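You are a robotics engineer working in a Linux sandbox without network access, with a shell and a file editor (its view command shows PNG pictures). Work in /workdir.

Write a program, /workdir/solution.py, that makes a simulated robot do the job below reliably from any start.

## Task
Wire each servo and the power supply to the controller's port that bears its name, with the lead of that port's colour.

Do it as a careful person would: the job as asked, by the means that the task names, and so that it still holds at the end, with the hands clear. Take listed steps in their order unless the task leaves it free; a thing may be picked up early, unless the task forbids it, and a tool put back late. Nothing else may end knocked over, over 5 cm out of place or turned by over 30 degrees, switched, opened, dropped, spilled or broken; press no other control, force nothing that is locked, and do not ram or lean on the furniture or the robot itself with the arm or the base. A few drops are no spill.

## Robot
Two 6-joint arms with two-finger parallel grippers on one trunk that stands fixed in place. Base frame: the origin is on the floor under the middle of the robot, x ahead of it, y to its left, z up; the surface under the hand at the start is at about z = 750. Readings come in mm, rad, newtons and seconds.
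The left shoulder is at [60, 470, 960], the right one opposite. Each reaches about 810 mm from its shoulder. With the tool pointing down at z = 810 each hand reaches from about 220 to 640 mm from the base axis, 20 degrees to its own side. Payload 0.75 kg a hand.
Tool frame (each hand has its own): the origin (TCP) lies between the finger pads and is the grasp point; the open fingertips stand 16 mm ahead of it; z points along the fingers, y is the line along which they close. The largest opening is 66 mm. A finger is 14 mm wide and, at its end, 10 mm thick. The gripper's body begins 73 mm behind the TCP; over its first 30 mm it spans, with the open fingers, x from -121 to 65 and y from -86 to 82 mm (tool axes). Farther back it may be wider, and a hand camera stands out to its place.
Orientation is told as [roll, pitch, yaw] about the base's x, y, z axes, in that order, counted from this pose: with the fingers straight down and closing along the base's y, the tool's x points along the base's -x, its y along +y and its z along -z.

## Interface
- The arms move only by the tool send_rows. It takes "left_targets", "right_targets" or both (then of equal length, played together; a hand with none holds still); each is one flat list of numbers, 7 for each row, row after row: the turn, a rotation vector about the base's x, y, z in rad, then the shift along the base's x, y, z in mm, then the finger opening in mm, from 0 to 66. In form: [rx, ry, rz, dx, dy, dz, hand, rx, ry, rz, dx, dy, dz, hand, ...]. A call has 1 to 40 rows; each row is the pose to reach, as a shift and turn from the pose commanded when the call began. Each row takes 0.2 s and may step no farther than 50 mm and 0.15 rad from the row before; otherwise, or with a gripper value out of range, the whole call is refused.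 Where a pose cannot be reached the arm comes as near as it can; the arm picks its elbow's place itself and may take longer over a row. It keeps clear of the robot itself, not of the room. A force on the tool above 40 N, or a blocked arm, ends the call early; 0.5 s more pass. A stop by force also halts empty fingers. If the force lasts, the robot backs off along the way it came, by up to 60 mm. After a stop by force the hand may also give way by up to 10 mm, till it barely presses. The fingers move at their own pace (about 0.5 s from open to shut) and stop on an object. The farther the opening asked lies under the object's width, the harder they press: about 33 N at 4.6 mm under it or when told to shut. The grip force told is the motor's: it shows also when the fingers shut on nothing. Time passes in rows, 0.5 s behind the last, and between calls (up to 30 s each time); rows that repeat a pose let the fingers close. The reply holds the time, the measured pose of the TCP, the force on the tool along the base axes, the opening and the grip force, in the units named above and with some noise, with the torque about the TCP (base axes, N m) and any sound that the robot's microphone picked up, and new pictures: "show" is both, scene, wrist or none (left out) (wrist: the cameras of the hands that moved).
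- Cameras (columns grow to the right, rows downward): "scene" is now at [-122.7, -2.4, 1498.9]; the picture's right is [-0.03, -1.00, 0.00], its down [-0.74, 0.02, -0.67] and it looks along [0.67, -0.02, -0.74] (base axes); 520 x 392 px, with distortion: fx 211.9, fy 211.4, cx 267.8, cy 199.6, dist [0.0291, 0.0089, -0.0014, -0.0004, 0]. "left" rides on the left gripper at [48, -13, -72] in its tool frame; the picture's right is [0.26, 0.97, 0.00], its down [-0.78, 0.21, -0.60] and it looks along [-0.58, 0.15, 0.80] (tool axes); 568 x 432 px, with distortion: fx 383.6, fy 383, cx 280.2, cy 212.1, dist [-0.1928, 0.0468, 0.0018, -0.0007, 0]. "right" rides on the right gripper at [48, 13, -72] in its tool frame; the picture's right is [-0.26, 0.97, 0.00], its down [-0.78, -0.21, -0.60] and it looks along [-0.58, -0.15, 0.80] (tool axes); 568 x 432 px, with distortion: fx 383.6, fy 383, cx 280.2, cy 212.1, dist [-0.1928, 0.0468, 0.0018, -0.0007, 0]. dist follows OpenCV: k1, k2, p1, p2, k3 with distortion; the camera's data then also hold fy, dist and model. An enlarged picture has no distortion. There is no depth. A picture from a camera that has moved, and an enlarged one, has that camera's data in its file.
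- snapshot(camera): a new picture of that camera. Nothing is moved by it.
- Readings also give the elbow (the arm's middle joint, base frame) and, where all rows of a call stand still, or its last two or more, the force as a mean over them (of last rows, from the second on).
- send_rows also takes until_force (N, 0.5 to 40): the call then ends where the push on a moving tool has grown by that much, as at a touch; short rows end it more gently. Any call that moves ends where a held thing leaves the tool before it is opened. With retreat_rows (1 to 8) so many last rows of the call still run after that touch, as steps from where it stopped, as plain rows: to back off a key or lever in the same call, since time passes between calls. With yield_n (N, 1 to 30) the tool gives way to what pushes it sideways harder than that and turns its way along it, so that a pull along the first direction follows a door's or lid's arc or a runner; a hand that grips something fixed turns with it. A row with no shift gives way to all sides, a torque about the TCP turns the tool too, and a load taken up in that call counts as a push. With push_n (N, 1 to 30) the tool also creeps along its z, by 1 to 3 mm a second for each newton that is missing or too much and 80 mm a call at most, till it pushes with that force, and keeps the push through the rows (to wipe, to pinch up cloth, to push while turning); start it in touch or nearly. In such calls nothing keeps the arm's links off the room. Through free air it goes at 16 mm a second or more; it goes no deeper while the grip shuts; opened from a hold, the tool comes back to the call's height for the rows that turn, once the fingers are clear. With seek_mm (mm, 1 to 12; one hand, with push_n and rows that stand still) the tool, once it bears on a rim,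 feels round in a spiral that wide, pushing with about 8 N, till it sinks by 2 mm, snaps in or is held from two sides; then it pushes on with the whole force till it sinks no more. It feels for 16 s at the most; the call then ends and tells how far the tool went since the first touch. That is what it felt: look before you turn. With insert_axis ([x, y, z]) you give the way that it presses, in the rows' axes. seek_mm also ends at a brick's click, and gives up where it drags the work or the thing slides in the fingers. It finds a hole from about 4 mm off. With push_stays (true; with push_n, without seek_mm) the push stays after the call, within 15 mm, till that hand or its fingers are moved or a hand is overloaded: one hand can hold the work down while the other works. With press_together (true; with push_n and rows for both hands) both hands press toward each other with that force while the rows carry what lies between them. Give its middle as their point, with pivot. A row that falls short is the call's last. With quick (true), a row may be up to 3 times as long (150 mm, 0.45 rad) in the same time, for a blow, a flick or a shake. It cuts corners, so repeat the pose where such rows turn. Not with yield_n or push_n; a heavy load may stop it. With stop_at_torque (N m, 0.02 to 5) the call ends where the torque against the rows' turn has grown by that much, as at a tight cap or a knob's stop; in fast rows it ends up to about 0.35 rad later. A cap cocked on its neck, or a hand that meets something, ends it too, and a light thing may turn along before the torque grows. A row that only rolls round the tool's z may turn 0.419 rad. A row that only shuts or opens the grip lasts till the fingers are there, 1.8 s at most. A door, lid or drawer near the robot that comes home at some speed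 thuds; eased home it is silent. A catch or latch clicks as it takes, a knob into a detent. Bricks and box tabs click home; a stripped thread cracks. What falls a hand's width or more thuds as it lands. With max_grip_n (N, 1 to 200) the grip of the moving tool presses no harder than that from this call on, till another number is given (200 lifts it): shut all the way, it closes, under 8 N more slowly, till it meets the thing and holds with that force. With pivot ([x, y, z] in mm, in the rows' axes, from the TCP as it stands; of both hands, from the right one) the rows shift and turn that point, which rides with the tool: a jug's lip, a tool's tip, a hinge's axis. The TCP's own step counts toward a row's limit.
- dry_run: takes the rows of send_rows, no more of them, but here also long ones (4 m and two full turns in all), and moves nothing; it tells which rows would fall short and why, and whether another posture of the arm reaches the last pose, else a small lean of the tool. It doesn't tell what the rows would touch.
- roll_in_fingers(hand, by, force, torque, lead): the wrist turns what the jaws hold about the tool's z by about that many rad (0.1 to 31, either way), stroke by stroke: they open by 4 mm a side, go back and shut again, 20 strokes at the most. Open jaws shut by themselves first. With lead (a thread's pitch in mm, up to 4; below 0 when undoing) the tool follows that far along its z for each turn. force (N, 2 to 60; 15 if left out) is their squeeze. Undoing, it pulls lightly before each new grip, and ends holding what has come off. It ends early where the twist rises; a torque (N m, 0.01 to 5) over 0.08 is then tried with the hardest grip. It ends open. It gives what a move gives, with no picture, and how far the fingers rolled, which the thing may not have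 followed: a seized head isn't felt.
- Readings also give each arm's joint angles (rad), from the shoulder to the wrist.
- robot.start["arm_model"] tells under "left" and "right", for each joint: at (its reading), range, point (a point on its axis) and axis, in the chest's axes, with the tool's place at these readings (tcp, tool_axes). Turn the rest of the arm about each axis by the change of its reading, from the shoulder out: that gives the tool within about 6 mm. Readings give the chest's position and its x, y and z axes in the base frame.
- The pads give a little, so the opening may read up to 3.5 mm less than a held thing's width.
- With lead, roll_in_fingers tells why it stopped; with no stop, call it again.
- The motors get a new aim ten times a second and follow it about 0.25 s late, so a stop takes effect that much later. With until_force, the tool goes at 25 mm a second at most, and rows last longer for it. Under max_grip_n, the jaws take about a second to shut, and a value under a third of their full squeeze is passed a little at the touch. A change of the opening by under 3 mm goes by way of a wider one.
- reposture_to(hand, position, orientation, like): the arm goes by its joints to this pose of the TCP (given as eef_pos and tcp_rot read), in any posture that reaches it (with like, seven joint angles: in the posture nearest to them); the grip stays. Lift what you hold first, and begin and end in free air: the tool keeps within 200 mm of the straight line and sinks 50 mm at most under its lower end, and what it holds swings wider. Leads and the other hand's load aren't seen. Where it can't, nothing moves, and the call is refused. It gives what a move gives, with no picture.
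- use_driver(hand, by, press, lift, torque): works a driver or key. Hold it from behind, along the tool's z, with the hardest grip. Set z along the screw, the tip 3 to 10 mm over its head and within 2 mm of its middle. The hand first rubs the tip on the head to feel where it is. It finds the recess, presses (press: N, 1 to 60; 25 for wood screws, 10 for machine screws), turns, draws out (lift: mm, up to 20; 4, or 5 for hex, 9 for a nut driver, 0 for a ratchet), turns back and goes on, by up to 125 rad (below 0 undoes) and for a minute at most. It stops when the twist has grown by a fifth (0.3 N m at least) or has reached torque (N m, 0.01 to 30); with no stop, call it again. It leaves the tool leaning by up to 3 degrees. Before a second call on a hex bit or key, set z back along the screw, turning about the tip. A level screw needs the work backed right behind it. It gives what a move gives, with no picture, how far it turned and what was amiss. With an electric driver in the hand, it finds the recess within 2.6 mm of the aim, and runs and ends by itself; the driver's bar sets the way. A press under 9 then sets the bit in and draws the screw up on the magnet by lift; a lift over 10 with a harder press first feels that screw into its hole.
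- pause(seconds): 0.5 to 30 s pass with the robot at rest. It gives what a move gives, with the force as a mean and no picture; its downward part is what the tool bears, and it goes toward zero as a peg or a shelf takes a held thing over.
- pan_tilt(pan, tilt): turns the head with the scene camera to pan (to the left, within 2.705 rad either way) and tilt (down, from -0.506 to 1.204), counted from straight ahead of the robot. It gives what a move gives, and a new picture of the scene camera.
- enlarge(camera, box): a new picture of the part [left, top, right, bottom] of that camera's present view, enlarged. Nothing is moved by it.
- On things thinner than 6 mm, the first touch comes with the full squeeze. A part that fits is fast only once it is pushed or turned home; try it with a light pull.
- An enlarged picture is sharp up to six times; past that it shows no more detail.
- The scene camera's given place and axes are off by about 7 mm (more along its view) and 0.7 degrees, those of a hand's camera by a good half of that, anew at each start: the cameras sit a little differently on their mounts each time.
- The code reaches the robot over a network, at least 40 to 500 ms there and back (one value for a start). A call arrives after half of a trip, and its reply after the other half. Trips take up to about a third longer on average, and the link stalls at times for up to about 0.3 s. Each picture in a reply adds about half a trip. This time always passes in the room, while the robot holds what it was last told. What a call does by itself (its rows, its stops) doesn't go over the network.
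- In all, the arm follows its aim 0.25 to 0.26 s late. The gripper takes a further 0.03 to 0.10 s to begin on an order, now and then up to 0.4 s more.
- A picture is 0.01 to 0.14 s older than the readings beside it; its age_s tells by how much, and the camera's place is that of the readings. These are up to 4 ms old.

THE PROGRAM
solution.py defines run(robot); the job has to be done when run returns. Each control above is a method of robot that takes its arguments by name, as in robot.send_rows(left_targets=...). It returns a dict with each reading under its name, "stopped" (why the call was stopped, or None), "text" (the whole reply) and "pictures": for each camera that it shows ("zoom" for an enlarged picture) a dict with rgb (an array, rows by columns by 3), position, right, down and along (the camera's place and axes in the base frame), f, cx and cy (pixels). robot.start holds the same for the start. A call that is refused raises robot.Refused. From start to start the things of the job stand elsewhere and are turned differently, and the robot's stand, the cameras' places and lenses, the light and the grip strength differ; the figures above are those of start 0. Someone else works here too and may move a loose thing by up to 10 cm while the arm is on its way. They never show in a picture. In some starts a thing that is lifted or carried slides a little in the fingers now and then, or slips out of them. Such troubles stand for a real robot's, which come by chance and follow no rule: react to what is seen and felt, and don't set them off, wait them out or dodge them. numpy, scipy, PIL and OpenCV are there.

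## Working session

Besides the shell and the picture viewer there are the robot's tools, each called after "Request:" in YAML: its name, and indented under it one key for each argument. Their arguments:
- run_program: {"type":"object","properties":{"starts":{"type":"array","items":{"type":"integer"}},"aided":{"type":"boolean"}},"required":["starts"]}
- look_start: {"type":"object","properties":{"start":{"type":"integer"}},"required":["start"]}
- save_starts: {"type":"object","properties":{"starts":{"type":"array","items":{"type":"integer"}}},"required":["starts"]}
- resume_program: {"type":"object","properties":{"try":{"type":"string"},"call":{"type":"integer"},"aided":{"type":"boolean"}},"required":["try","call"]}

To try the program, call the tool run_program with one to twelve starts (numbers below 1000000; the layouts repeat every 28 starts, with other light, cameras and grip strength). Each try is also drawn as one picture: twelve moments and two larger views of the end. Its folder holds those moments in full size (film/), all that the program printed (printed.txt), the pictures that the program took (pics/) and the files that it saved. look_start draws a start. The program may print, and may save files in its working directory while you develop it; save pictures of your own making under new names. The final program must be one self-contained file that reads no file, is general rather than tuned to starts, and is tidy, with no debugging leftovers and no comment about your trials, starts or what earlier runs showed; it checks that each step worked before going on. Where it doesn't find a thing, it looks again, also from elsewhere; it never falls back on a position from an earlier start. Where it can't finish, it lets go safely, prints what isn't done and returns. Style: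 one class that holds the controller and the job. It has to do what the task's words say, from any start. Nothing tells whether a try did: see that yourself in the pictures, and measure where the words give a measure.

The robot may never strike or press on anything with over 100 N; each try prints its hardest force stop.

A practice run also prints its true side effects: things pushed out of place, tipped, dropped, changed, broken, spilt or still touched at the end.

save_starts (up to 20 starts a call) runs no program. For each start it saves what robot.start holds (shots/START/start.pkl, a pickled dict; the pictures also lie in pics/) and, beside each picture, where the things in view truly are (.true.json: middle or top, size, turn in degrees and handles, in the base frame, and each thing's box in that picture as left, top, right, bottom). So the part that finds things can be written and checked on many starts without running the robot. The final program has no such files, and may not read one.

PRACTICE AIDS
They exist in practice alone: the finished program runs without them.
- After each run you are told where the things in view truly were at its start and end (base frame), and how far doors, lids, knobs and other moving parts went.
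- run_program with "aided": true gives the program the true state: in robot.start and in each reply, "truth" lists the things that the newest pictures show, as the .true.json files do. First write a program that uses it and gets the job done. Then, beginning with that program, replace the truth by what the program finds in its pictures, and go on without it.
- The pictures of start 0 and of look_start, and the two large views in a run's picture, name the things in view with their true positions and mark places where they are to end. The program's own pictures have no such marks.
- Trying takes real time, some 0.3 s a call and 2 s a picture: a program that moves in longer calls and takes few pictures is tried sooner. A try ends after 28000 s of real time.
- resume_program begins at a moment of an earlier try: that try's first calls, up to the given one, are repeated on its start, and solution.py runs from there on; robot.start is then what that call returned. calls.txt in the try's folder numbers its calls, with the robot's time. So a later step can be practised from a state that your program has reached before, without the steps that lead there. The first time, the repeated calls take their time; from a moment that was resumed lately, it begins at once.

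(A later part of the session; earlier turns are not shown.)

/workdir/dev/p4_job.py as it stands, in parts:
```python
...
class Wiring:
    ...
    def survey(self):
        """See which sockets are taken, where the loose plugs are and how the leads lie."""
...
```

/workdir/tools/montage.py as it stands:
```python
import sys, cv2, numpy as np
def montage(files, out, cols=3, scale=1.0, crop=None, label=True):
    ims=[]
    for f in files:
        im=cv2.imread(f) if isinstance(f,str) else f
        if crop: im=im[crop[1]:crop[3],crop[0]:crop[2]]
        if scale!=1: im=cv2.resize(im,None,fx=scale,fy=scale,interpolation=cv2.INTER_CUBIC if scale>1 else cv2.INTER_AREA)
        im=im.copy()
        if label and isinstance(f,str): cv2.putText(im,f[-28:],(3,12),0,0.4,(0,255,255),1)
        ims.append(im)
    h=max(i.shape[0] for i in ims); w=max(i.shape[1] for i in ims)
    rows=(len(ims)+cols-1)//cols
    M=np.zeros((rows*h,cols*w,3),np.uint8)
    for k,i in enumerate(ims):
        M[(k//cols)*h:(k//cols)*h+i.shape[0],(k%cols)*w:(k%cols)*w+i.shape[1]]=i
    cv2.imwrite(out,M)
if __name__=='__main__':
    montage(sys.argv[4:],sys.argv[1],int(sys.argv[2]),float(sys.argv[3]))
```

```bash
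cd /workdir && sed -n 1,340p dev/p4_job.py
```

```text
from p3_arm import *  # dev
from devlog import log, show, show_cloud, Recorder, notes, K, angles  # dev


class Trouble(Exception):
    """A step did not work."""


class Wiring:
    """Controls the robot and does the job."""

    def __init__(self, robot):
        self.robot, self.reply = robot, robot.start
        self.scene, self.rail, self.head = make_view(robot.start["pictures"]["scene"]), np.eye(4), np.eye(4)
        self.sockets, self.loose, self.tried, self.shadows, self.leads, self.arms = [], [], [], {}, {}, {}
        for hand, side in HANDS.items():
            camera = inverse(self.reading(hand)) @ make_view(robot.start["pictures"][hand]).pose
            shoulder = np.add(robot.start["arm_model"][hand]["point"][1], robot.start["chest position"])
            self.arms[hand] = Record(shoulder=shoulder, mount=pose(camera[:3, :3], CAMERA_MOUNT * (1, side, 1)),
                                     lessons=[], opening=66.0, held=None)

    # Where the hands are.

    def reading(self, hand):
        rotation = Rotation.from_euler("xyz", self.reply[hand + "_tcp_rot"]).as_matrix() @ TOOL_DOWN
        return inverse(self.rail) @ pose(rotation, self.reply[hand + "_eef_pos"])

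    def width(self, hand):
        return self.reply[hand + "_grip_width"]

    def force(self, hand):
        return self.reply[hand + "_wrist_force"] @ self.rail[:3, :3]

    def shoulder(self, hand):
        return carry(inverse(self.rail), self.arms[hand].shoulder)

    def error(self, hand, reading):
        return expected_error(posture_of(self.shoulder(hand), reading), self.arms[hand].lessons)

    def tool(self, hand):
        """The tool's true pose, as far as it is known."""
        return nudged(self.reading(hand), self.error(hand, self.reading(hand))[0])

    def way_to(self, hand, target):
        """The twist of the readings that brings the tool to a true pose."""
        reading = target
        for _ in range(2):
            reading = nudged(target, -self.error(hand, reading)[0])
        return twist_between(self.reading(hand), reading)

    def strain(self, hand, *tools):
        lessons = self.arms[hand].lessons
        error = lessons[0].error if lessons else np.zeros(6)
        return max(strain(self.shoulder(hand), nudged(tool, -error)) for tool in tools)

    # Moving.

    def rows(self, hand, twists):
        rows = np.array(twists) @ np.kron(np.eye(2), self.rail[:3, :3].T)
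        return {hand + "_targets": np.c_[rows, np.full(len(rows), self.arms[hand].opening)].ravel().tolist()}

    def can_pass(self, hand, tools):
        """Whether the robot's own check lets a hand pass through these poses."""
        text = self.robot.dry_run(**self.rows(hand, [self.way_to(hand, tool) for tool in tools]))["text"]
        if "fall short" in text: log("   dry:", text[:200])  # dev
        return "fall short: row" not in text

    def send(self, hand, twists, **options):
        arm = self.arms[hand]
        self.reply = self.robot.send_rows(**self.rows(hand, twists), **options)
        if notes(self.reply): log("   NOTE:", notes(self.reply)[:220], self.reply[hand + "_wrist_force"])  # dev
        if arm.held and self.width(hand) < 9:
            arm.held = None
            raise Trouble("a plug slipped out of the fingers")

    def shift(self, hand, twist):
        distance = np.linalg.norm(twist[3:])
        count = int(max(np.linalg.norm(twist[:3]) / 0.082, distance / 27, 2 * distance ** (1 / 3))) + 1
        self.send(hand, easing(count) * twist)

    def go(self, hand, target, within=8.0):
        """Go straight to a pose, then make up for what the soft joints fall short, without pressing on anything."""
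        self.shift(hand, self.way_to(hand, target))
        made_up = np.zeros(6)
        for attempt in range(6):
            miss, force = self.way_to(hand, target), self.force(hand)
            if force[2] > TOUCH_FORCE and -6 < miss[5] < 0:
                miss[5] = max(0, force[2] - TOUCH_FORCE - 3) / 2
            made_up += miss
            if (np.abs(miss / spread(within + 1, within)).max() < 1 or np.abs(made_up / spread(12, 8 + 4 * within)).max() > 1
                    or force @ miss[3:] < -2 * TOUCH_FORCE * np.linalg.norm(miss[3:])):
                break
            self.shift(hand, miss)
        miss = self.way_to(hand, target)
        log("   go", hand, target[:3, 3], "n", attempt, "miss", miss * K, "F", self.reply[hand + "_wrist_force"])  # dev
        if np.abs(miss / spread(within + 4, within + 5)).max() > 1:
            raise Trouble("the hand did not get where it was sent")

    def run_up(self, hand, target, way, within):
        """Reach a pose by the same run-up again and again, so that the joints' friction is the same each time."""
        back = np.r_[0, 0, 0, -way]
        for gain in (1, 1, 0.7, 0.5, 0.5, 0.5, 0.5, 0.5):
            miss = gain * self.way_to(hand, target)
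            self.send(hand, np.r_[easing(4) * (miss + back), miss + (1 - easing(10)) * back])
            miss = self.way_to(hand, target)
            miss[3:] -= 0.5 * (miss[3:] @ unit(way)) * unit(way)
            if (np.abs(miss / spread(within + 0.5, within)).max() < 1 or np.abs(miss / spread(12, 20)).max() > 1
                    or self.force(hand) @ unit(way) < -2 * TOUCH_FORCE):
                break
        log("   run_up", hand, target[:3, 3], "gain", gain, "miss", self.way_to(hand, target) * K, "F", self.reply[hand + "_wrist_force"])  # dev
        if np.abs(miss / spread(within + 3, within + 3)).max() > 1:
            raise Trouble("the hand did not get where it was sent")

    def grip(self, hand, opening):
        self.arms[hand].opening = opening
        self.send(hand, np.zeros((3, 6)))

    def rise(self, hand):
        if self.tool(hand)[2, 3] < SAFE_Z - 15:
            self.shift(hand, np.r_[0, 0, 0, -10, 0, SAFE_Z - self.tool(hand)[2, 3]])

    def park(self, hand):
        """Take a hand out of the head's sight."""
        self.rise(hand)
        rest = inverse(self.rail) @ pose(TOOL_DOWN, (300, 460 * HANDS[hand], TABLE_Z + 260))
        self.shift(hand, twist_between(self.reading(hand), rest))

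    # Looking with the head.

    def zoom(self, low, high):
        """An enlarged view from the head of a box in the rail's frame."""
        to_rail = inverse(self.rail) @ self.head
        pixels = project(seen_from(self.scene, to_rail @ self.scene.pose), box_corners(low, high))
        size = np.array(self.scene.rgb.shape[1::-1])
        half = size * min(0.5, (np.ptp(pixels, axis=0) / size).max() / 2)
        middle = np.clip((pixels.min(0) + pixels.max(0)) / 2, half, size - half)
        box = np.r_[middle - half, middle + half].round().astype(int).tolist()
        view = make_view(self.robot.enlarge(camera="scene", box=box)["pictures"]["zoom"])
        return seen_from(view, to_rail @ view.pose)

    def find_rail(self):
        """Find the rail, the ports, and the device that bears each port's name."""
        for side in (0, 1, -1):
            self.reply = self.robot.pan_tilt(pan=0.35 * side, tilt=0.92)
            self.scene, self.rail = make_view(self.reply["pictures"]["scene"]), np.eye(4)
            rail, ports = find_controller([self.zoom((350, 200 * side - 300, TABLE_Z), (650, 200 * side + 300, TABLE_Z + TOP_Z))])
            if rail is None:
                continue
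            self.rail = rail
            views = [self.zoom((-20, y - 150, 0), (40, y + 150, TOP_Z)) for y in (0, -260, 260)]
            found = fit(views[:1], rail_outline(ports), np.eye(4), spread((0.7, 0.7, 3), 8), 3.5)
            devices = find_devices([seen_from(view, inverse(found.pose) @ view.pose) for view in views], ports)
            log("rail", rail[:3, 3], found.pose[:3, 3], found.count, found.share, [(d.colour, round(float(d.y), 1), d.pale) for d in devices])  # dev
            if found.share > 0.6 and devices:
                seen = rail @ fit(views, rail_outline(ports + devices), found.pose, spread(0.5, 3), 1.5).pose
                self.rail = pose(turn(heading(seen) * Z), (*seen[:2, 3], TABLE_Z))
                self.head, self.sockets = self.rail @ inverse(seen), ports + devices
                return
        raise Trouble("the controller and the named devices were not found")

    def survey(self):
        """See which sockets are taken, where the loose plugs are and how the leads lie."""
        views = [self.zoom((-250, y - 170, 0), (15, y + 170, 55)) for y in (-250, 20, 290)]
        for socket in self.sockets:
            socket.short = shortfall(best_view(views, socket_pose(socket)[:3, 3]), socket)
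            socket.taken = socket.short is not None
        self.list_loose(views)
        if len(self.loose) < sum(not socket.taken for socket in self.sockets):
            views += [self.zoom((-330, y - 190, 0), (70, y + 190, 0)) for y in (-400, 0, 440)]
            self.list_loose(views)
        self.eye, self.shadows = views[0].pose[:3, 3], find_leads(views)
        self.raise_leads()
        self.list_hidden()
        show("survey", Record(rgb=mosaic(views, grid(TABLE_XS[:40:-1], TABLE_YS[-60:80:-1], origin=3 * Z))))  # dev

    def list_loose(self, views):
        self.loose = []
        for colour in HUES:
            plugs = []
            for plug in find_plugs(views, colour, TABLE_XS, TABLE_YS):
                if len(plugs) < len(self.sockets_of(colour, taken=False)) and self.is_loose(plug, plugs):
                    found = track_plug(plug.view, colour, plug.pose, spread((3, 3, 6), (3, 3, 1)), (0, 90))
                    if found.share > (0.9 if on_its_side(found.pose) else 0.6):
                        plug.pose = found.pose
                    plug.seen = True
                    plugs.append(plug)
                    log("  plug", colour, plug.pose[:3, 3], angles(plug.pose), round(plug.score, 2), round(found.share, 2))  # dev
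            self.loose += plugs

    def is_loose(self, plug, mates):
        """Whether a patch of colour is a loose plug, and not a port's label, a plug in a socket or its own mate."""
        eye, place = plug.view.pose[:3, 3], plug.pose[:3, 3]
        x, y, _ = eye + (place - eye) * (SOCKET_Z - eye[2]) / (place[2] - eye[2])
        seated = [np.hypot(x - SEATED_X, y - socket.y) for socket in self.sockets_of(plug.colour, taken=True)]
        others = seated + [np.linalg.norm(mate.pose[:3, 3] - place) for mate in mates]
        return (plug.score > 2.0 and all(22 < distance < CABLE_LENGTH + 90 for distance in others)
                and not (place[0] > 25 and abs(y) < 2.2 * PORT_PITCH))

    def list_hidden(self):
        """Take a plug that is not seen to be where its cable goes out of sight."""
        for colour in HUES:
            ends = [plug.pose for plug in self.loose if plug.colour == colour]
            ends += [socket_pose(socket) for socket in self.sockets_of(colour, taken=True)]
            if len(ends) == 1 and (pieces := cable_pieces(ends[0], self.leads[colour], int(CABLE_LENGTH / 10))):
                place = pieces[-1] @ pose(turn(np.pi * Z), (-BODY[0] - SLEEVE, 0, 0))
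                self.loose.append(Record(colour=colour, pose=place, seen=False))
                log("  plug hidden", colour, place[:3, 3], angles(place), len(pieces))  # dev

    def raise_leads(self, second=None):
        self.leads = {colour: raise_lead(self.eye, flat, colour, self.sockets, second) for colour, flat in self.shadows.items()}

    def sockets_of(self, colour, taken):
        return sorted((socket for socket in self.sockets if socket.colour == colour and socket.taken == taken),
                      key=lambda socket: socket.y)

    # Looking with the hands.

    def look(self, hand):
        self.reply = self.robot.pause(seconds=0.5)
        view = make_view(self.robot.snapshot(camera=hand)["pictures"][hand])
        view.tool, view.opening = self.tool(hand), self.width(hand)
        view.pose = view.tool @ self.arms[hand].mount
        view.fingers = [carry(view.tool, solid) for solid in finger_solids(view.opening + 1, 0.8)]
        return view

    def learn(self, hand, view, sockets, solids=()):
        """Measure the hand's true pose against the labels and sockets in a view."""
        reading, tcp = self.reading(hand), view.tool[:3, 3]
        sigma = np.maximum(1.3 * self.error(hand, reading)[1], spread(0.5, 1.5))
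        outline_of = rail_outline(sockets, [*view.fingers, *solids], tcp)
        found = track(view, outline_of, pose(None, tcp), sigma, 2.5)
        true = inverse(found.pose @ pose(None, -tcp)) @ view.tool
        good = found.count > 15 and found.share > 0.6 and np.abs(twist_between(view.tool, true) / sigma).max() < 4
        log("  learn", hand, found.count, round(found.share, 2), twist_between(view.tool, true) * K, "sd", sigma * K, good)  # dev
        show("learn", view, carry(found.pose, outline_of(view, found.pose)[:, :3]))  # dev
        if good:
            noise = 4 * np.linalg.inv(found.information + np.diag(spread(20, 50) ** -2.0)) + np.diag(spread(0.1, 0.25) ** 2)
            self.arms[hand].lessons.append(Record(**vars(posture_of(self.shoulder(hand), reading)),
                                                  error=twist_between(reading, true), noise=noise))
        return good

    def calibrate(self, hand):
        """Find where the hand's camera sits from the fingers' outline, and the arm's error from the rail."""
        arm, side = self.arms[hand], HANDS[hand]
        stands = [pose(TOOL_DOWN, (-105, side * y, SAFE_Z - 20)) for y in np.arange(100, 440, 20)]
        for stand in [stand for stand in stands if self.strain(hand, stand) < 0.3][::3]:
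            self.go(hand, stand)
            views = []
            for opening in (36, 66):
                self.grip(hand, opening)
                views.append(seen_from(self.look(hand), arm.mount))
            guess = search(views[0], finger_outline(views[0].opening), np.eye(4), spread(0.3, 4), 2.0)
            found = fit(views, lambda view, _: finger_outline(view.opening), np.eye(4), spread(0.3, 4), 1.5, guess)
            log("fingers", hand, (inverse(found.pose) @ arm.mount)[:3, 3], found.count, found.share)  # dev
            show("fingers", views[0], carry(found.pose, finger_outline(views[0].opening)[:, :3]))  # dev
            if found.share > 0.6:
                arm.mount = inverse(found.pose) @ arm.mount
                if self.sight(hand, side * 40, 0):
                    for y, yaw in ((130, -60), (240, 0), (200, 60)):
                        self.sight(hand, side * y, side * yaw)
                    return
        raise Trouble(f"the {hand} hand's camera could not be calibrated")

    def sight(self, hand, y, yaw):
        """Look at the rail from about this place and yaw, to learn the arm's error there."""
        stands = [(pose(turn(np.radians(yaw) * Z), (-70 - abs(yaw) / 3, y + offset, SAFE_Z - 28)) @ gripping(pitch), offset, pitch)
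                  for offset, pitch in product(range(-160, 161, 20), (24, 17, 10))]
        stand = min(stands, key=lambda s: 5 * max(0.5, self.strain(hand, s[0])) + abs(s[1]) / 100 - s[2] / 15)[0]
        self.go(hand, stand)
        return self.learn(hand, self.look(hand), self.sockets)

    def see_plug(self, view, plug):
        """Correct a plug's pose from a hand's view; false if no such plug is near its place."""
        xs, ys = (np.arange(middle - 45, middle + 45) for middle in plug.pose[:2, 3])
        best = Record(share=0.62)
        for guess in [plug.pose] + [other.pose for other in find_plugs([view], plug.colour, xs, ys)[:1]]:
            found = track_plug(view, plug.colour, guess, spread(7, 4), ROLLS, view.fingers)
            log("  see", plug.colour, found.pose[:3, 3], angles(found.pose), found.count, round(found.share, 2))  # dev
            show("see", view, carry(found.pose, body_outline(plug.colour, view.fingers)(view, found.pose)[:, :3]))  # dev
            if found.share > best.share:
                best, plug.pose, plug.seen = found, found.pose, True
            if best.share > 0.8:
                break
        return best.share > 0.62

    def see_held(self, hand):
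        """Measure how the plug sits in the fingers."""
        held, view = self.arms[hand].held, self.look(hand)
        own, fingers = seen_from(view, self.arms[hand].mount), finger_solids(view.opening + 1, 0.8)
        for guess, sigma, rolls, share in ((squared(held.pose), spread((1.5, 3, 1.5), (1.5, 0.08, 1.5)), (0,), 0.8),
                                           (squared(held.pose), spread((2, 9, 2), (5, 0.08, 5)), (0, 90), 0.8),
                                           (held.pose, spread(8, (4, 0.4, 4)), ROLLS, 0.7)):
            found = track_plug(own, held.colour, guess, sigma, rolls, fingers)
            log("  held", found.pose[:3, 3], angles(TOOL_DOWN @ found.pose[:3, :3]), found.count, round(found.share, 2), "at", (view.tool @ found.pose)[:3, 3], "w", view.opening)  # dev
            show("held", own, carry(found.pose, body_outline(held.colour, fingers)(own, found.pose)[:, :3]))  # dev
            if found.share > share:
                held.pose = found.pose
                break
        return view

    # Handling a plug.

    def hover(self, step):
        """Bring the hand to where it can come straight down for a step."""
        hand, hover = step.hand, drawn_back(tool_for(step.place, step.grip), HOVER)
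        if np.abs(twist_between(self.tool(hand), hover) / spread(12, 14)).max() > 1:
            self.rise(hand)
            self.arms[hand].opening = step.grip.opening
            self.go(hand, shifted(hover, (SAFE_Z - hover[2, 3]) * Z), 20)
        self.arms[hand].opening = step.grip.opening
        self.go(hand, hover, 4)

    def pick(self, step):
        """Come down on a plug, looking at it on the way, and shut the fingers on it."""
        hand, plug, tool = step.hand, step.plug, tool_for(step.place, step.grip)
        self.run_up(hand, drawn_back(tool, 15), 22 * tool[:3, 2], 1.5)
        before = plug.pose
        if self.see_plug(self.look(hand), plug):
            correction = twist_between(upright(before, 0), upright(plug.pose, 0))
            if np.abs(correction / spread(15, 8)).max() > 1:
                raise Trouble(f"the {plug.colour} plug has moved")
            tool = tool_for(nudged(step.place, correction), step.grip)
        self.go(hand, tool, 1.0)
        seat = inverse(self.tool(hand)) @ plug.pose
        self.grip(hand, 0)
        log("  closed", self.width(hand), "before", seat[:3, 3], angles(TOOL_DOWN @ seat[:3, :3]))  # dev
        if not 9.5 < self.width(hand) < 17.5:
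            raise Trouble(f"the fingers did not shut squarely on the {plug.colour} plug")
        self.arms[hand].held = Record(colour=plug.colour, pose=squared(seat), socket=plug.socket)

    def lift(self, hand):
        """Lift the held plug backward, out from under any cable and away from the rail."""
        self.go(hand, drawn_back(self.tool(hand), 30))
        self.see_held(hand)

    def carry_over(self, hand, tool):
        """Turn the held plug where it is, then take it above all cables to over a pose of the tool."""
        held = self.arms[hand].held.pose
        start, end = (self.tool(hand) @ held)[:3, 3], tool @ held
        start = (min(start[0], -75), start[1], CARRY_Z)
```

```bash
cd /workdir && sed -n 340,700p dev/p4_job.py; cat dev/devlog.py
```

```text
        start = (min(start[0], -75), start[1], CARRY_Z)
        for place in (pose((self.tool(hand) @ held)[:3, :3], start), pose(end[:3, :3], (2 * np.array(start) + end[:3, 3]) / 3), end):
            target = shifted(place, (CARRY_Z - place[2, 3]) * Z) @ inverse(held)
            if place is end or self.strain(hand, target) < 1:
                self.go(hand, target, 6 if place is end else 15)

    def holding_at(self, hand, socket, short):
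        """The tool's pose that puts the held plug so far short of being home."""
        held = self.arms[hand].held.pose
        home = rolled(socket_pose(socket), fitting_roll(held, socket)) @ inverse(held)
        others = [Record(**{**vars(other), "taken": other.taken and other is not socket}) for other in self.sockets]
        if abs(home[2, 1]) > 0.35 or clearance(home, 16, obstacles(others)) < 0.5 or self.strain(hand, home) > 1.25:
            raise Trouble(f"the {socket.colour} plug sits badly in the fingers")
        return shifted(home, -short * X)

    def check_aim(self, hand, socket):
        """Measure both the plug in the fingers and the hand before the socket; false if the socket is not seen."""
        view = self.see_held(hand)
        plug = carry(view.tool @ self.arms[hand].held.pose, box_corners(-BODY - 1, BODY + (NOSE + 1, 1, 1)))
        return self.learn(hand, view, [other for other in self.sockets if abs(other.y - socket.y) < 3.5 * PORT_PITCH], [plug])

    def insert(self, hand, socket):
        self.carry_over(hand, self.holding_at(hand, socket, 52))
        sighted = self.check_aim(hand, socket)
        for seek in (4, 4, 6):
            self.go(hand, self.holding_at(hand, socket, 34), 3)
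            for short, within in ((22, 2.5), (15, 1.5)):
                self.run_up(hand, self.holding_at(hand, socket, short), 20 * X, within)
                sighted |= self.check_aim(hand, socket)
            if sighted:
                self.run_up(hand, shifted(self.holding_at(hand, socket, 11), (0, 0.4 * HANDS[hand], 0.5)), 22 * X, 0.7)
                if self.push_home(hand, 2, seek_mm=seek):
                    return
                self.shift(hand, np.r_[0, 0, 0, -26, 0, 0])
                self.see_held(hand)
        raise Trouble(f"the {socket.colour} plug did not go in")

    def push_home(self, hand, rows, **options):
        """Push the held plug in; it is home if it snapped or has gone all the way, and stays under a light pull."""
        held = self.arms[hand].held
        self.send(hand, np.zeros((rows, 6)), push_n=15 if options else 10, insert_axis=self.rail[:3, 0].tolist(), **options)
        snapped = "snap" in self.reply["text"]
        log("  pushed", (self.tool(hand) @ held.pose)[:3, 3], self.force(hand))  # dev
        if not snapped:
            self.send(hand, np.zeros((5, 6)), yield_n=2)
            log("  relaxed", (self.tool(hand) @ held.pose)[:3, 3], self.force(hand))  # dev
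        self.shift(hand, np.r_[0, 0, 0, -3, 0, 0])
        sounds = self.reply["text"]
        self.see_held(hand)
        short = SEATED_X - (self.tool(hand) @ held.pose)[0, 3]
        log("  pulled; short", short, self.reply[hand + "_wrist_force"])  # dev
        return "pop" not in sounds and (snapped or short < 1.5)

    def let_go(self, hand):
        """Open the fingers and draw them back, wider if they rub on what they held."""
        self.arms[hand].held = None
        start = self.tool(hand)
        for opening in (30, 38):
            self.grip(hand, max(opening, self.arms[hand].opening))
            self.shift(hand, self.way_to(hand, drawn_back(start, 22)))
            if np.linalg.norm(self.force(hand)) < 2 * TOUCH_FORCE:
                break
            self.shift(hand, self.way_to(hand, drawn_back(start, 4)))
        self.shift(hand, self.way_to(hand, drawn_back(start, 50)))

    def lay_down(self, hand):
        """Lay the held plug flat on an open part of the table; one that is on its side is turned over."""
        held = self.arms[hand].held
        rest = self.resting_place(hand, self.tool(hand) @ held.pose)
        if not rest:
            raise Trouble(f"there is no place to lay the {held.colour} plug")
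        tool = tool_for(rest.place, rest.grip)
        log("  lay down at", rest.place[:3, 3], angles(rest.place), "tool", tool[:3, 3], rest.cost)  # dev
        self.carry_over(hand, tool)
        self.go(hand, shifted(tool, 15 * Z), 4)
        self.go(hand, tool, 2.0)
        if abs(tool[2, 1]) > 0.4:
            aside = -np.sign(tool[2, 1]) * unit(tool[:3, 1] * (1, 1, 0))
            show("tip", self.zoom(tool[:3, 3] - 60, tool[:3, 3] + 60)); show("tip", self.look(hand))  # dev
            self.arms[hand].opening, self.arms[hand].held = 22, None
            self.shift(hand, np.r_[0, 0, 0, 24 * aside + 3 * Z])
            show("tip", self.zoom(tool[:3, 3] - 60, tool[:3, 3] + 60)); show("tip", self.look(hand))  # dev
        self.let_go(hand)

    # The steps of the job.

    def connect(self, step):
        self.pick(step)
        self.lift(step.hand)
        self.insert(step.hand, step.plug.socket)
        self.let_go(step.hand)

    def reseat(self, step):
        """Push home again a plug that has been drawn partly out."""
        self.pick(step)
        self.push_home(step.hand, 10)
        self.let_go(step.hand)

    def move_plug(self, step):
        self.pick(step)
        self.lift(step.hand)
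        self.lay_down(step.hand)

    def drag_cable(self, step):
        """Draw a plug that cannot be gripped into the open by its cable."""
        hand, tool = step.hand, tool_for(step.place, step.grip)
        self.run_up(hand, drawn_back(tool, 14), 22 * tool[:3, 2], 1.5)
        self.go(hand, tool, 1.5)
        self.grip(hand, 0)
        if self.reply["stopped"]:
            self.grip(hand, 0)
        log("  pinched", self.width(hand))  # dev
        show("pinch", self.look(hand))  # dev
        if not 0.8 < self.width(hand) < 4.5:
            raise Trouble(f"the fingers did not shut on the {step.plug.colour} cable alone")
        self.go(hand, drawn_back(tool, 10), 5)
        self.go(hand, shifted(tool, step.way + 9 * Z), 6)
        self.go(hand, shifted(tool, step.way + 3 * Z), 3)
        self.let_go(hand)

    # Planning.

    def in_the_way(self, plug, own_cable=True):
        """The points of the leads, less a plug itself and, if so asked, the low part of its own cable."""
        own = self.leads[plug.colour]
        own = own[(np.linalg.norm(own[:, :2] - plug.pose[:2, 3], axis=1) > (36 if own_cable else 190))
                  | (own[:, 2] > plug.pose[2, 3] + 22)]
        return np.vstack([own] + [self.leads[colour] for colour in HUES if colour != plug.colour])

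    def cheapest(self, steps, points, sockets):
        """The step that costs least once reach, room, crowding and earlier failures are counted."""
        steps, checked, boxes = sorted(steps, key=lambda step: -step.cost), [], obstacles(sockets)
        while steps or checked:
            checked.sort(key=lambda step: -step.cost)
            if checked and (not steps or checked[-1].cost <= steps[-1].cost):
                step = checked.pop()
                tool = tool_for(step.place, step.grip)
                if self.can_pass(step.hand, [drawn_back(tool, 110), shifted(tool, (-3, 0, -3))]):
                    return step
                checked = [other for other in checked if other.hand != step.hand
                           or np.abs(twist_between(tool, tool_for(other.place, other.grip)) / spread(4, 6)).max() > 1]
                continue
            step = steps.pop()
            tool = tool_for(step.place, step.grip)
            effort = self.strain(step.hand, tool, drawn_back(tool, HOVER))
            room = clearance(tool, step.grip.opening, boxes) if effort < 1 else 0
            if room > 3 and (overhang := self.overhang(tool, step.grip.opening)) < 15:
                step.cost += effort + max(0, 8 - room) / 6 + max(0, overhang + 10) / 8 + crowding(tool, step.grip, points)
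                step.cost += sum(1.0 + 2.0 * (old.grip is step.grip) for old in self.tried
                                 if old.action == step.action and np.linalg.norm(old.place[:3, 3] - step.place[:3, 3]) < 15)
                checked.append(step)
        return None

    def overhang(self, tool, opening):
        """How far the low parts of the hand reach toward the robot's own base."""
        points = carry(self.rail @ tool, hand_points(round(opening)))
        return BASE_FRONT - points[points[:, 2] < BASE_TOP, 0].min(initial=1000)

    def insertions(self, socket, sockets):
        """The hands and grips with which a plug can be put into a socket, each with its cost."""
        boxes, costs = obstacles(sockets), {}
        for hand, grip in product(HANDS, grips(PLUG_PITCHES)):
            key = hand, grip.settled.tobytes()
            if key not in costs:
                home = socket_pose(socket) @ grip.settled
                effort, room = self.strain(hand, home), clearance(home, 28, boxes)
                costs[key] = effort + max(0, 6 - room) / 6 if effort < 1 and room > 3 else None
            if costs[key] is not None:
                yield hand, grip, costs[key] + grip.cost

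    def resting_place(self, hand, plug):
        """Where and how to lay a held plug down so that it can be connected from there."""
        held = self.arms[hand].held
        points = self.in_the_way(Record(colour=held.colour, pose=self.tried[-1].plug.pose), own_cable=False)
        spots = grid(np.arange(-180.0, -65, 15), plug[1, 3] + np.arange(-140, 141, 20)).reshape(-1, 3)
        costs = (exposure(spots, points) + np.linalg.norm(spots - plug[:3, 3], axis=1) / 200
                 + np.maximum(0, np.abs(spots[:, 1] - held.socket.y) - 160) / 60)
        for socket in self.sockets_of(held.colour, taken=True):
            costs += np.maximum(0, np.linalg.norm(spots - (-60, socket.y, 0), axis=1) - 0.8 * CABLE_LENGTH) / 10
        grip, roll = Record(pose=inverse(held.pose), floor=0.5, opening=18), roll_in_fingers(held.pose)
        leans = [0.0] if held.socket.round else [flat - roll for flat in (-np.pi, 0, np.pi) if abs(flat - roll) < 1.9]
        turns = sum(old.plug.colour == held.colour for old in self.tried)
        steps = []
        for lean, swing in product(leans, np.radians(np.arange(-90, 91, 30))):
            yaw = (heading(plug) + swing + np.pi) % (2 * np.pi) - np.pi
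            lie = rolled(pose(turn(yaw * Z), (BODY[1] + 0.5) * Z), roll + np.clip(lean, -MOST_LEAN, MOST_LEAN))
            extra = abs(swing) / 2 + max(0, abs(yaw) - 1) + 1.5 * (len(leans) > 1 and (lean > 0) == turns % 2)
            steps += [Record(action=None, hand=hand, grip=grip, place=shifted(lie, spot), cost=cost + extra)
                      for spot, cost in zip(spots, costs)]
        return self.cheapest(steps, points, self.sockets)

    def drag_for(self, plug, cost):
        """The best piece of a plug's cable to pinch, and the way to draw it."""
        points, steps = self.in_the_way(plug, own_cable=False), []
        pieces = cable_pieces(plug.pose, self.leads[plug.colour], 20)
        for k, piece in enumerate(piece for piece in pieces if piece[0, 3] > TABLE_FRONT and piece[1, 3] > TABLE_RIGHT):
            ways, costs = pulls(plug.pose, piece, points)
            for socket in self.sockets_of(plug.colour, taken=True):
                costs += np.maximum(0, np.linalg.norm(piece[:3, 3] + ways - (-60, socket.y, 0), axis=1) + 10 * k - 0.8 * CABLE_LENGTH) / 10
            steps += [Record(action=self.drag_cable, hand=hand, grip=grip, place=piece, ways=ways, costs=costs,
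                             cost=cost + grip.cost + abs(k - 1) / 8 + costs.min()) for hand, grip in product(HANDS, pinches())]
        step = self.cheapest(steps, points, self.sockets)
        end = step and self.cheapest([Record(action=None, hand=step.hand, grip=step.grip, place=shifted(step.place, way + 9 * Z),
                                             cost=cost, way=way) for way, cost in zip(step.ways, step.costs)], points, self.sockets)
        if end:
            step.way, step.cost = end.way, step.cost + (end.cost - step.costs.min()) / 2
            return step
        return None

    def step_for(self, plug):
        """Connect a plug if it can be gripped well; else move it, or else drag it by its cable."""
        sockets = [Record(**{**vars(other), "taken": other.taken and other is not plug.socket}) for other in self.sockets]
        tilt = np.linalg.norm(twist_between(upright(plug.pose, 0), upright(plug.pose))[:3])
        places = [(upright(plug.pose, share), 5 * tilt * (1 - share)) for share in ((1, 0.5, 0) if tilt else (0,))]
        points, steps = self.in_the_way(plug), []
        if plug.seen and (plug.socket.round or not on_its_side(plug.pose)):
            action = self.reseat if plug.socket.taken else self.connect
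            steps.append(self.cheapest([Record(action=action, hand=hand, grip=grip, place=place, cost=cost + extra)
                                        for hand, grip, cost in self.insertions(plug.socket, sockets) for place, extra in places],
                                       points, sockets))
        detour = 3 + sum(old.plug.colour == plug.colour and old.action != self.connect for old in self.tried)
        if not plug.socket.taken and all(not step or step.cost > detour for step in steps):
            if plug.seen:
                steps.append(self.cheapest([Record(action=self.move_plug, hand=hand, grip=grip, place=place, cost=detour + grip.cost + extra)
                                            for hand, grip, (place, extra) in product(HANDS, grips(MOVE_PITCHES), places)], points, sockets))
            if all(not step or step.cost > detour + 1 for step in steps):
                steps.append(self.drag_for(plug, detour))
        best = min(filter(None, steps), key=lambda step: step.cost, default=None)
        if best:
            best.plug, best.failed = plug, False
            log("   option", best.action.__name__, plug.colour, plug.pose[:2, 3], best.hand, best.grip.par, best.cost)  # dev
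        return best

    def next_step(self):
        for socket in self.sockets:
            tries = sum(old.action == self.reseat and old.plug.socket is socket for old in self.tried)
            if socket.taken and socket.short > (2.5 if self.loose else 1.0) and tries < 3:
                plug = Record(colour=socket.colour, pose=socket_pose(socket, socket.short), seen=True, socket=socket)
                if step := self.step_for(plug):
                    return step
        for plug in self.loose:
            free = self.sockets_of(plug.colour, taken=False)
            mates = [other for other in self.loose if other.colour == plug.colour and other is not plug]
            plug.socket = free[-1] if mates and mates[0].pose[1, 3] < plug.pose[1, 3] else free[0]
        best = None
        for later, plug in sorted(zip(outlook(self.loose, self.sockets, self.leads), self.loose), key=lambda pair: pair[0]):
            later += sum(old.failed and old.plug.colour == plug.colour for old in self.tried) / 2
            if (not best or later < best.rank) and (step := self.step_for(plug)):
                step.rank = later + 0.15 * max(0, step.cost - 3)
                best = step if not best or step.rank < best.rank else best
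        return best

    # The job.

    def take_step(self, step):
        """Look at the place of a step from close by, plan it again with what is seen there, and do it."""
        self.tried.append(step)
        self.hover(step)
        for _ in range(2):
            view = self.look(step.hand)
            self.raise_leads(view)
            show_cloud("cloud", view, self.leads)  # dev
            if not self.see_plug(view, step.plug) and step.action != self.drag_cable:
                raise Trouble(f"the {step.plug.colour} plug is not where it was")
            self.tried.pop()
            better = self.step_for(step.plug)
            self.tried.append(better or step)
            if not better:
                raise Trouble(f"the {step.plug.colour} plug cannot be reached")
            change = twist_between(*(tool_for(either.place, either.grip) for either in (step, better)))
            if better.hand != step.hand:
                self.park(step.hand)
            settled, step = better.hand == step.hand and np.abs(change / spread(20, 20)).max() < 1, better
            self.hover(step)
            if settled:
                break
        log("DO", step.action.__name__, step.hand, step.plug.colour, step.place[:3, 3], "->", step.plug.socket.y, step.grip.par, step.cost, getattr(step, "way", ""))  # dev
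        step.action(step)

    def recover(self, hand):
        """Put down what a hand holds, and get it clear."""
        try:
            if self.arms[hand].held and not self.arms[hand].held.socket.taken:
                tool = self.tool(hand)
                self.go(hand, shifted(tool, (min(0, -60 - tool[0, 3]), 0, 0)), 12)
                self.lay_down(hand)
                return
        except (Trouble, self.robot.Refused) as trouble:
            log("TROUBLE in recover", trouble)  # dev
            print(trouble)
        self.let_go(hand)

    def work(self):
        for hand in HANDS:
            self.park(hand)
        self.find_rail()
        for hand in HANDS:
            self.calibrate(hand)
            self.park(hand)
        self.survey()
        while len(self.tried) < MOST_STEPS and (step := self.next_step()):
            log("STEP", step.action.__name__, step.hand, step.plug.colour, step.place[:3, 3], "->", step.plug.socket.y, step.grip.par, step.cost, getattr(step, "way", ""), "t", self.reply["clock"])  # dev
            try:
                self.take_step(step)
            except (Trouble, self.robot.Refused) as trouble:
                log("TROUBLE", trouble)  # dev
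                print(f"{trouble}; looking again")
                self.tried[-1].failed = True
                self.recover(self.tried[-1].hand)
            self.park(self.tried[-1].hand)
            self.survey()

    def run(self):
        try:
            self.work()
        except (Trouble, self.robot.Refused) as trouble:
            print(trouble)
            for hand in HANDS:
                self.park(hand)
        undone = [f"the {socket.colour} lead at its {'port' if socket.port else 'device'}"
                  for socket in self.sockets if not socket.taken or socket.short > 2.5]
        print("Not done: " + (", ".join(undone) or "all of the wiring") if undone or not self.sockets else "All leads are plugged in.")
        print("steps", len(self.tried), "failed", sum(s.failed for s in self.tried), "short:", [s.short and round(float(s.short), 1) for s in self.sockets])  # dev


def run(robot):
    robot = Recorder(robot)  # dev
    Wiring(robot).run()
import numpy as np, cv2, pickle, os, time
np.set_printoptions(precision=1,suppress=True,linewidth=200)
S=dict(n=0,calls=0,t0=time.time())
def log(*a):
    a=[round(float(x),2) if isinstance(x,(float,np.floating)) else x for x in a]
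    print('[%d]'%S['calls'],*a,file=open('out.txt','a'))
def show(tag,view,pts=None):
    im=(255*(np.clip(view.rgb[...,::-1],0,255)/255)**.8).astype(np.uint8).copy()
    if pts is not None and len(pts):
        from p1_geometry import project
        for u in project(view,pts): cv2.circle(im,(int(u[0]*16),int(u[1]*16)),9,(255,0,255),-1,cv2.LINE_AA,4)
    name='%03d_%d_%s'%(S['calls'],S['n']%10,tag); S['n']+=1
    cv2.putText(im,name,(3,14),0,.5,(0,200,255),2)
    os.makedirs('dbg',exist_ok=True); cv2.imwrite('dbg/'+name+'.jpg',im)
class Recorder:
    """Logs every call, so that a run can be replayed offline."""
    def __init__(s,r):
        s._r=r; s.start=dict(r.start)
        if 'arm_model' not in s.start or len(s.start.get('pictures',{}))<3:
            s.start={**pickle.load(open('/workdir/shots/0/start.pkl','rb')),**r.pause(seconds=.5)}
            s.start['pictures']={c:r.snapshot(camera=c)['pictures'][c] for c in ('scene','left','right')}
        pass; s.Refused=getattr(r,'Refused',Exception); s._f=open('calls.pkl','wb'); pickle.dump(('start',{},s.start),s._f)
    def __getattr__(s,k):
        def f(**kw):
            r=getattr(s._r,k)(**kw); S['calls']+=1
            pickle.dump((k,kw,r),s._f); s._f.flush(); return r
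        return f
def notes(r):
    import re
    return ' | '.join(l for l in r['text'].split('\n') if not re.match(r'(clock|left_|right_|chest|head|left joints|right joints|stops so far)',l)).replace('the commanded pose is now the measured one','')
K=np.array([57.3,57.3,57.3,1,1,1])
def angles(P):
    from scipy.spatial.transform import Rotation
    return np.degrees(Rotation.from_matrix(P[:3,:3]).as_euler('xyz'))

def show_cloud(tag,view,leads):
    from types import SimpleNamespace as R
    from p1_geometry import project
    rgb=view.rgb.copy()
    for P in leads.values():
        for u,z in zip(project(view,P),P[:,2]): cv2.circle(rgb,(int(u[0]),int(u[1])),1,(0,0,0) if z<6 else (255,255,255) if z<20 else (255,0,255),-1)
    show(tag,R(rgb=rgb))
```

```bash
cd /workdir && ls tools runs shots | head -120 && cat tools/build.py tools/dbg.py tools/sum.py tools/replay.py
```

```text
runs:
002_start1
004_start0
005_start0
006_start0
007_start0
008_start0
009_start0
010_start0
011_start0
012_start0
013_start0
014_start1
014_start2
014_start3
014_start4
015_start4
016_start3
016_start5
016_start7
017_start1248
017_start143
017_start1613
017_start1982
017_start2325
017_start2698
017_start288
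017_start3064
017_start3430
017_start3803
017_start581
017_start877

shots:
0
1
10
100
1001
11
12
13
14
15
16
17
18
19
2
20
21
22
23
24
25
26
27
28
29
3
30
31
4
5
56
57
6
7
8
9

tools:
__pycache__
ba.py
ba2.py
build.py
common.py
dbg.py
geo.py
montage.py
moves.py
order28.py
plan28.py
pushes.py
replay.py
sum.py
t1.py
t10.py
t11.py
t12.py
t13.py
t14.py
t15.py
t16.py
t17.py
t18.py
t19.py
t2.py
t20.py
t3.py
t4.py
t5.py
t6.py
t7.py
t8.py
t9.py
"""build.py [final]: concatenates dev/p*.py into solution.py; 'final' strips the lines marked '# dev'."""
import glob,sys,re
final=len(sys.argv)>1
out=[]
for f in sorted(glob.glob('/workdir/dev/p[0-9]*.py')):
    for line in open(f).read().splitlines():
        if line.endswith('# dev') and (final or re.match(r'from (p\d|devlog)',line)): continue
        out.append(line)
s='\n'.join(out)+'\n'
s=re.sub(r'\n{4,}','\n\n\n',s)
if not final: s=s.replace('\nHANDS =',"\nimport sys; sys.path.insert(0,'/workdir/dev')\nfrom devlog import log, show, show_cloud, Recorder, notes, K, angles\nHANDS =",1)
open('/workdir/solution.py','w').write(s); compile(s,'s','exec'); print(len(s.splitlines()),'lines')
"""dbg.py run from to [cols scale] [tag]: montage of the debug pictures between two calls."""
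from common import *
run,a,b=sys.argv[1],int(sys.argv[2]),int(sys.argv[3]); cols=int(sys.argv[4]) if len(sys.argv)>4 else 4; sc=float(sys.argv[5]) if len(sys.argv)>5 else .7
tags=sys.argv[6].split(',') if len(sys.argv)>6 else ['']
F=sorted(glob.glob(f'/workdir/runs/{run}*/dbg/*.jpg'),key=lambda f:(int(f.split('/')[-1].split('_')[0]),f))
F=[f for f in F if a<=int(f.split('/')[-1].split('_')[0])<=b and any(t in f for t in tags)]
print(len(F)); montage([cv2.imread(f) for f in F[:24]],'/workdir/view/m.png',cols,sc)
"""sum.py run...: one line per step."""
import sys,glob,re
for run in sys.argv[1:]:
  for d in sorted(glob.glob(f'/workdir/runs/{run}*/')):
    try: L=open(d+'out.txt').read().splitlines()
    except OSError: continue
    print('==',d.split('/')[-2],' '.join(open(d+'printed.txt').read().strip().split('\n')[-2:])[-300:])
    cur=''
    for l in L:
        n=l[:l.find(']')+1]
        if 'STEP' in l:
            if cur: print(cur)
            m=re.match(r'(\[\d+\]) STEP (\w+) (\w+) (\w+) \[(.*?)\] -> (\S+) (\(.*?\)) (\S+) *(\[.*\])?',l)
            p=[round(float(x)) for x in m[5].split()]
            cur=f"{m[1]} {m[2][:4]} {m[3][0].upper()} {m[4][0]}{p[0]},{p[1]}>{float(m[6]):.0f} {m[7].replace(' ','').replace(',False','').replace('True','hi')} {float(m[8]):.1f}{m[9] or ''}"
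        elif '] DO ' in l:
            m=re.match(r'(\[\d+\]) DO (\w+) (\w+) (\w+) \[(.*?)\] -> (\S+) (\(.*?\)) (\S+) *(\[.*\])?',l)
            new=f"{m[2][:4]} {m[3][0].upper()}"; par=m[7].replace(' ','').replace(',False','').replace('True','hi')
            if new not in cur or par not in cur: cur+=f" => {new} {par} {float(m[8]):.1f}{m[9] or ''}"
        elif 'lay down' in l: cur+=' lay'+re.sub(r' +',' ',l[l.index('at [')+3:l.index(' tool')])
        elif 'plug hidden' in l: cur+=' HIDDEN '+l.split()[3]
        elif 'TROUBLE' in l: cur+=f" {n}!!{l.split('TROUBLE')[1]}"
        elif 'closed' in l and not 14<float(l.split()[2])<15.8: cur+=' w='+l.split()[2]
        elif 'pinched' in l: cur+=' w='+l.split()[2]
        elif 'NOTE' in l:
            if 'first touch' in l: cur+=' snap' if 'snap' in l else f' {n}NOSNAP'
            t=re.sub(r'the \w+ tool went since the first touch: \[.*?\]|heard: snap|stopped in row 2 \(\w+ hand\): it sank and bears again, or is held from two sides;|\[[^\]]*\]$|\|','',l.split('NOTE:')[1]).strip()
            if t: cur+=f' {n}<{t[:70]}>'
        elif ' learn ' in l and l.endswith('False'): cur+=f' {n}nolearn'
        elif 'fingers' in l and float(l.split()[-1])<.75: cur+=f' {n}fingers{l.split()[-1]}'
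    print(cur)
"""Helpers that rebuild a Wiring object at a survey of a recorded run."""
from common import *
import devlog
devlog.S['quiet']=True
LOG=[]
def _log(*a): LOG.append(' '.join(str(round(float(x),2) if isinstance(x,(float,np.floating)) else x) for x in a))
devlog.log=_log; devlog.show=lambda *a,**k:None; devlog.show_cloud=lambda *a,**k:None
from p4_job import *
class Tape:
    Refused=Exception
    def __init__(s,C): s.C=C; s.start=C[0][2]; s.i=0
    def nxt(s,kind):
        s.i+=1
        while s.C[s.i][0]!=kind: s.i+=1
        return s.C[s.i][2]
    def pan_tilt(s,**k): return s.nxt('pan_tilt')
    def enlarge(s,**k):
        if s.C[s.i+1:s.i+2] and s.C[s.i+1][0]=='enlarge': return s.nxt('enlarge')
        return s.C[s.i][2]
    def dry_run(s,**k): return dict(text='')
def load(run):
    C=calls(run); t=Tape(C); w=Wiring(t); w.find_rail()
    S=[i for i in range(t.i+1,len(C)) if C[i][0]=='enlarge' and C[i-1][0]!='enlarge']
    return C,t,w,S
def survey_at(C,t,w,i):
    t.i=i-1; w.reply=[c[2] for c in C[:i] if 'left_eef_pos' in c[2]][-1]; LOG.clear(); w.survey()
```

View /workdir/start0/pics/000_scene.png

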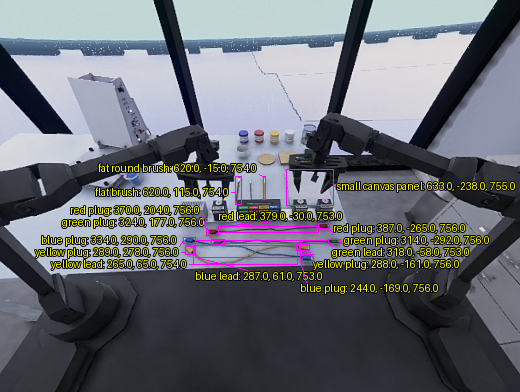

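```bash
cd /workdir/tools && cat common.py && cat > firsts.py <<'E'
"""firsts.py run [index]: the index-th survey of each start of a run."""
from common import *
run=sys.argv[1]; k=int(sys.argv[2]) if len(sys.argv)>2 else 0
ims=[]
for d in sorted(glob.glob(f'/workdir/runs/{run}_*')):
    F=sorted(glob.glob(d+'/dbg/*survey.jpg'),key=lambda f:int(f.split('/')[-1].split('_')[0]))
    if not F: continue
    im=cv2.imread(F[min(k,len(F)-1)]); s=int(d.split('start')[1]); cv2.putText(im,f'{s} L{s%28}',(400,20),0,.7,(255,255,0),2); ims.append(im)
montage(ims,'/workdir/view/m.png',int(sys.argv[3]) if len(sys.argv)>3 else 2,float(sys.argv[4]) if len(sys.argv)>4 else .7)
E
python3 firsts.py 017 0 2 0.7; python3 sum.py 2>/dev/null; cd ..; python3 tools/sum.py 017_start288 017_start1248 017_start1613
```

```text
import sys; sys.path.insert(0,'/workdir/tools'); sys.path.insert(0,'/workdir/dev')
import pickle,time,glob,json
from montage import montage
import numpy as np, cv2
np.set_printoptions(precision=2,suppress=True,linewidth=170)
def bgr(view,gamma=.75): return (255*(np.clip(view.rgb[...,::-1],0,255)/255)**gamma).astype(np.uint8).copy()
def draw(view,pts,im=None,col=(255,0,255),r=11):
    from p1_geometry import project
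    if im is None: im=bgr(view)
    for u in project(view,pts): cv2.circle(im,(int(u[0]*16),int(u[1]*16)),r,col,-1,cv2.LINE_AA,4)
    return im
def calls(run):
    f=open(glob.glob(f'/workdir/runs/{run}*/calls.pkl')[0],'rb'); C=[]
    try:
        while 1: C.append(pickle.load(f))
    except EOFError: pass
    return C
def notes(r):
    import re
    return ' | '.join(l for l in r['text'].split('\n') if not re.match(r'(clock|left_|right_|chest|head|left joints|right joints)',l))
== 017_start288 All leads are plugged in. steps 11 failed 1 short: [-0.3, -0.2, -0.2, -0.3, -0.1, -0.1, -0.4, -0.0]
 [17]nolearn
[61] conn L g-73,184>63 (23,0,-15,0,hi) 2.7 => drag L (0,0,-25,'pinch') 5.4[-26.3 -75.6   0. ] w=2.5
[104] conn L b-22,235>165 (23,0,-30,0) 1.9 w=24.1 [118]!! the fingers did not shut squarely on the blue plug
[127] conn L b-24,238>165 (28,0,-30,0) 2.9 snap
[173] conn L r-54,270>275 (18,-8,0,1) 1.0 snap
[219] conn R r-68,-121>21 (33,0,15,0) 1.0 snap
[263] conn R b-170,-187>-63 (18,0,0,1) 0.2 snap
[309] conn R y-148,-129>-280 (13,0,0,-3) 0.5 snap
[355] conn R y-181,111>-21 (23,0,0,1) 0.1 => conn R (23,0,0,6) 1.3 snap
[402] conn L g-82,102>63 (28,0,-30,0) 2.3 snap
[450] drag R g-93,-231>-175 (0,0,0,'pinch') 5.2[  5.1 109.9   0. ] [464]<stopped in row 1 (right hand): the force on the tool passed its limit > w=2.4
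[481] conn R g-50,-200>-175 (18,0,0,1) 0.0 snap
== 017_start1248 All leads are plugged in. steps 10 failed 0 short: [-0.1, -0.1, -0.2, -0.1, -0.0, 0.1, -0.1, 0.0]
[53] conn R y-125,-123>-280 (13,0,0,1) 1.1 snap
[96] conn L y-162,111>-21 (18,8,0,1,hi) 1.6 snap
[139] conn L g-69,145>63 (18,-8,-15,0) 1.2 snap
[187] conn L b-184,205>165 (13,8,0,-3) 1.4 snap
[229] drag L r-33,275>275 (30,0,-50,'pinch') 6.3[-72.6 -33.5   0. ] w=2.8
[259] conn L r-76,289>275 (18,0,0,1) 1.4 snap
[302] conn L r-45,-95>21 (18,8,0,1) 1.2 snap
[350] conn L b-149,-208>-63 (18,0,-15,0) 0.8 snap
[404] drag R g-126,-169>-175 (0,0,0,'pinch') 6.7[-62.4  90.6   0. ] w=3.2
[433] conn R g-112,-179>-175 (18,0,0,-7) 1.4 => conn R (18,8,0,-7) 3.9 snap
== 017_start1613 All leads are plugged in. steps 8 failed 0 short: [-0.6, -0.3, -0.3, -0.3, -0.3, -0.4, -0.2, 0.1]
[51] conn R g-83,-275>-175 (18,0,15,0) 0.4 snap
[100] conn R y-112,-89>-280 (18,0,0,1) 0.5 snap
[144] conn R y-114,110>-21 (23,0,0,1) 0.1 snap
[189] conn L g-125,158>63 (23,0,0,1) 0.2 snap
[236] conn L r-37,226>275 (18,-8,-30,0) 2.5 snap
[284] conn L b-173,127>165 (18,0,-15,0) 0.4 snap
[328] conn R r-82,-117>21 (28,0,0,1) 0.2 snap
[372] conn R b-154,-225>-63 (18,0,0,1) 0.0 snap
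```

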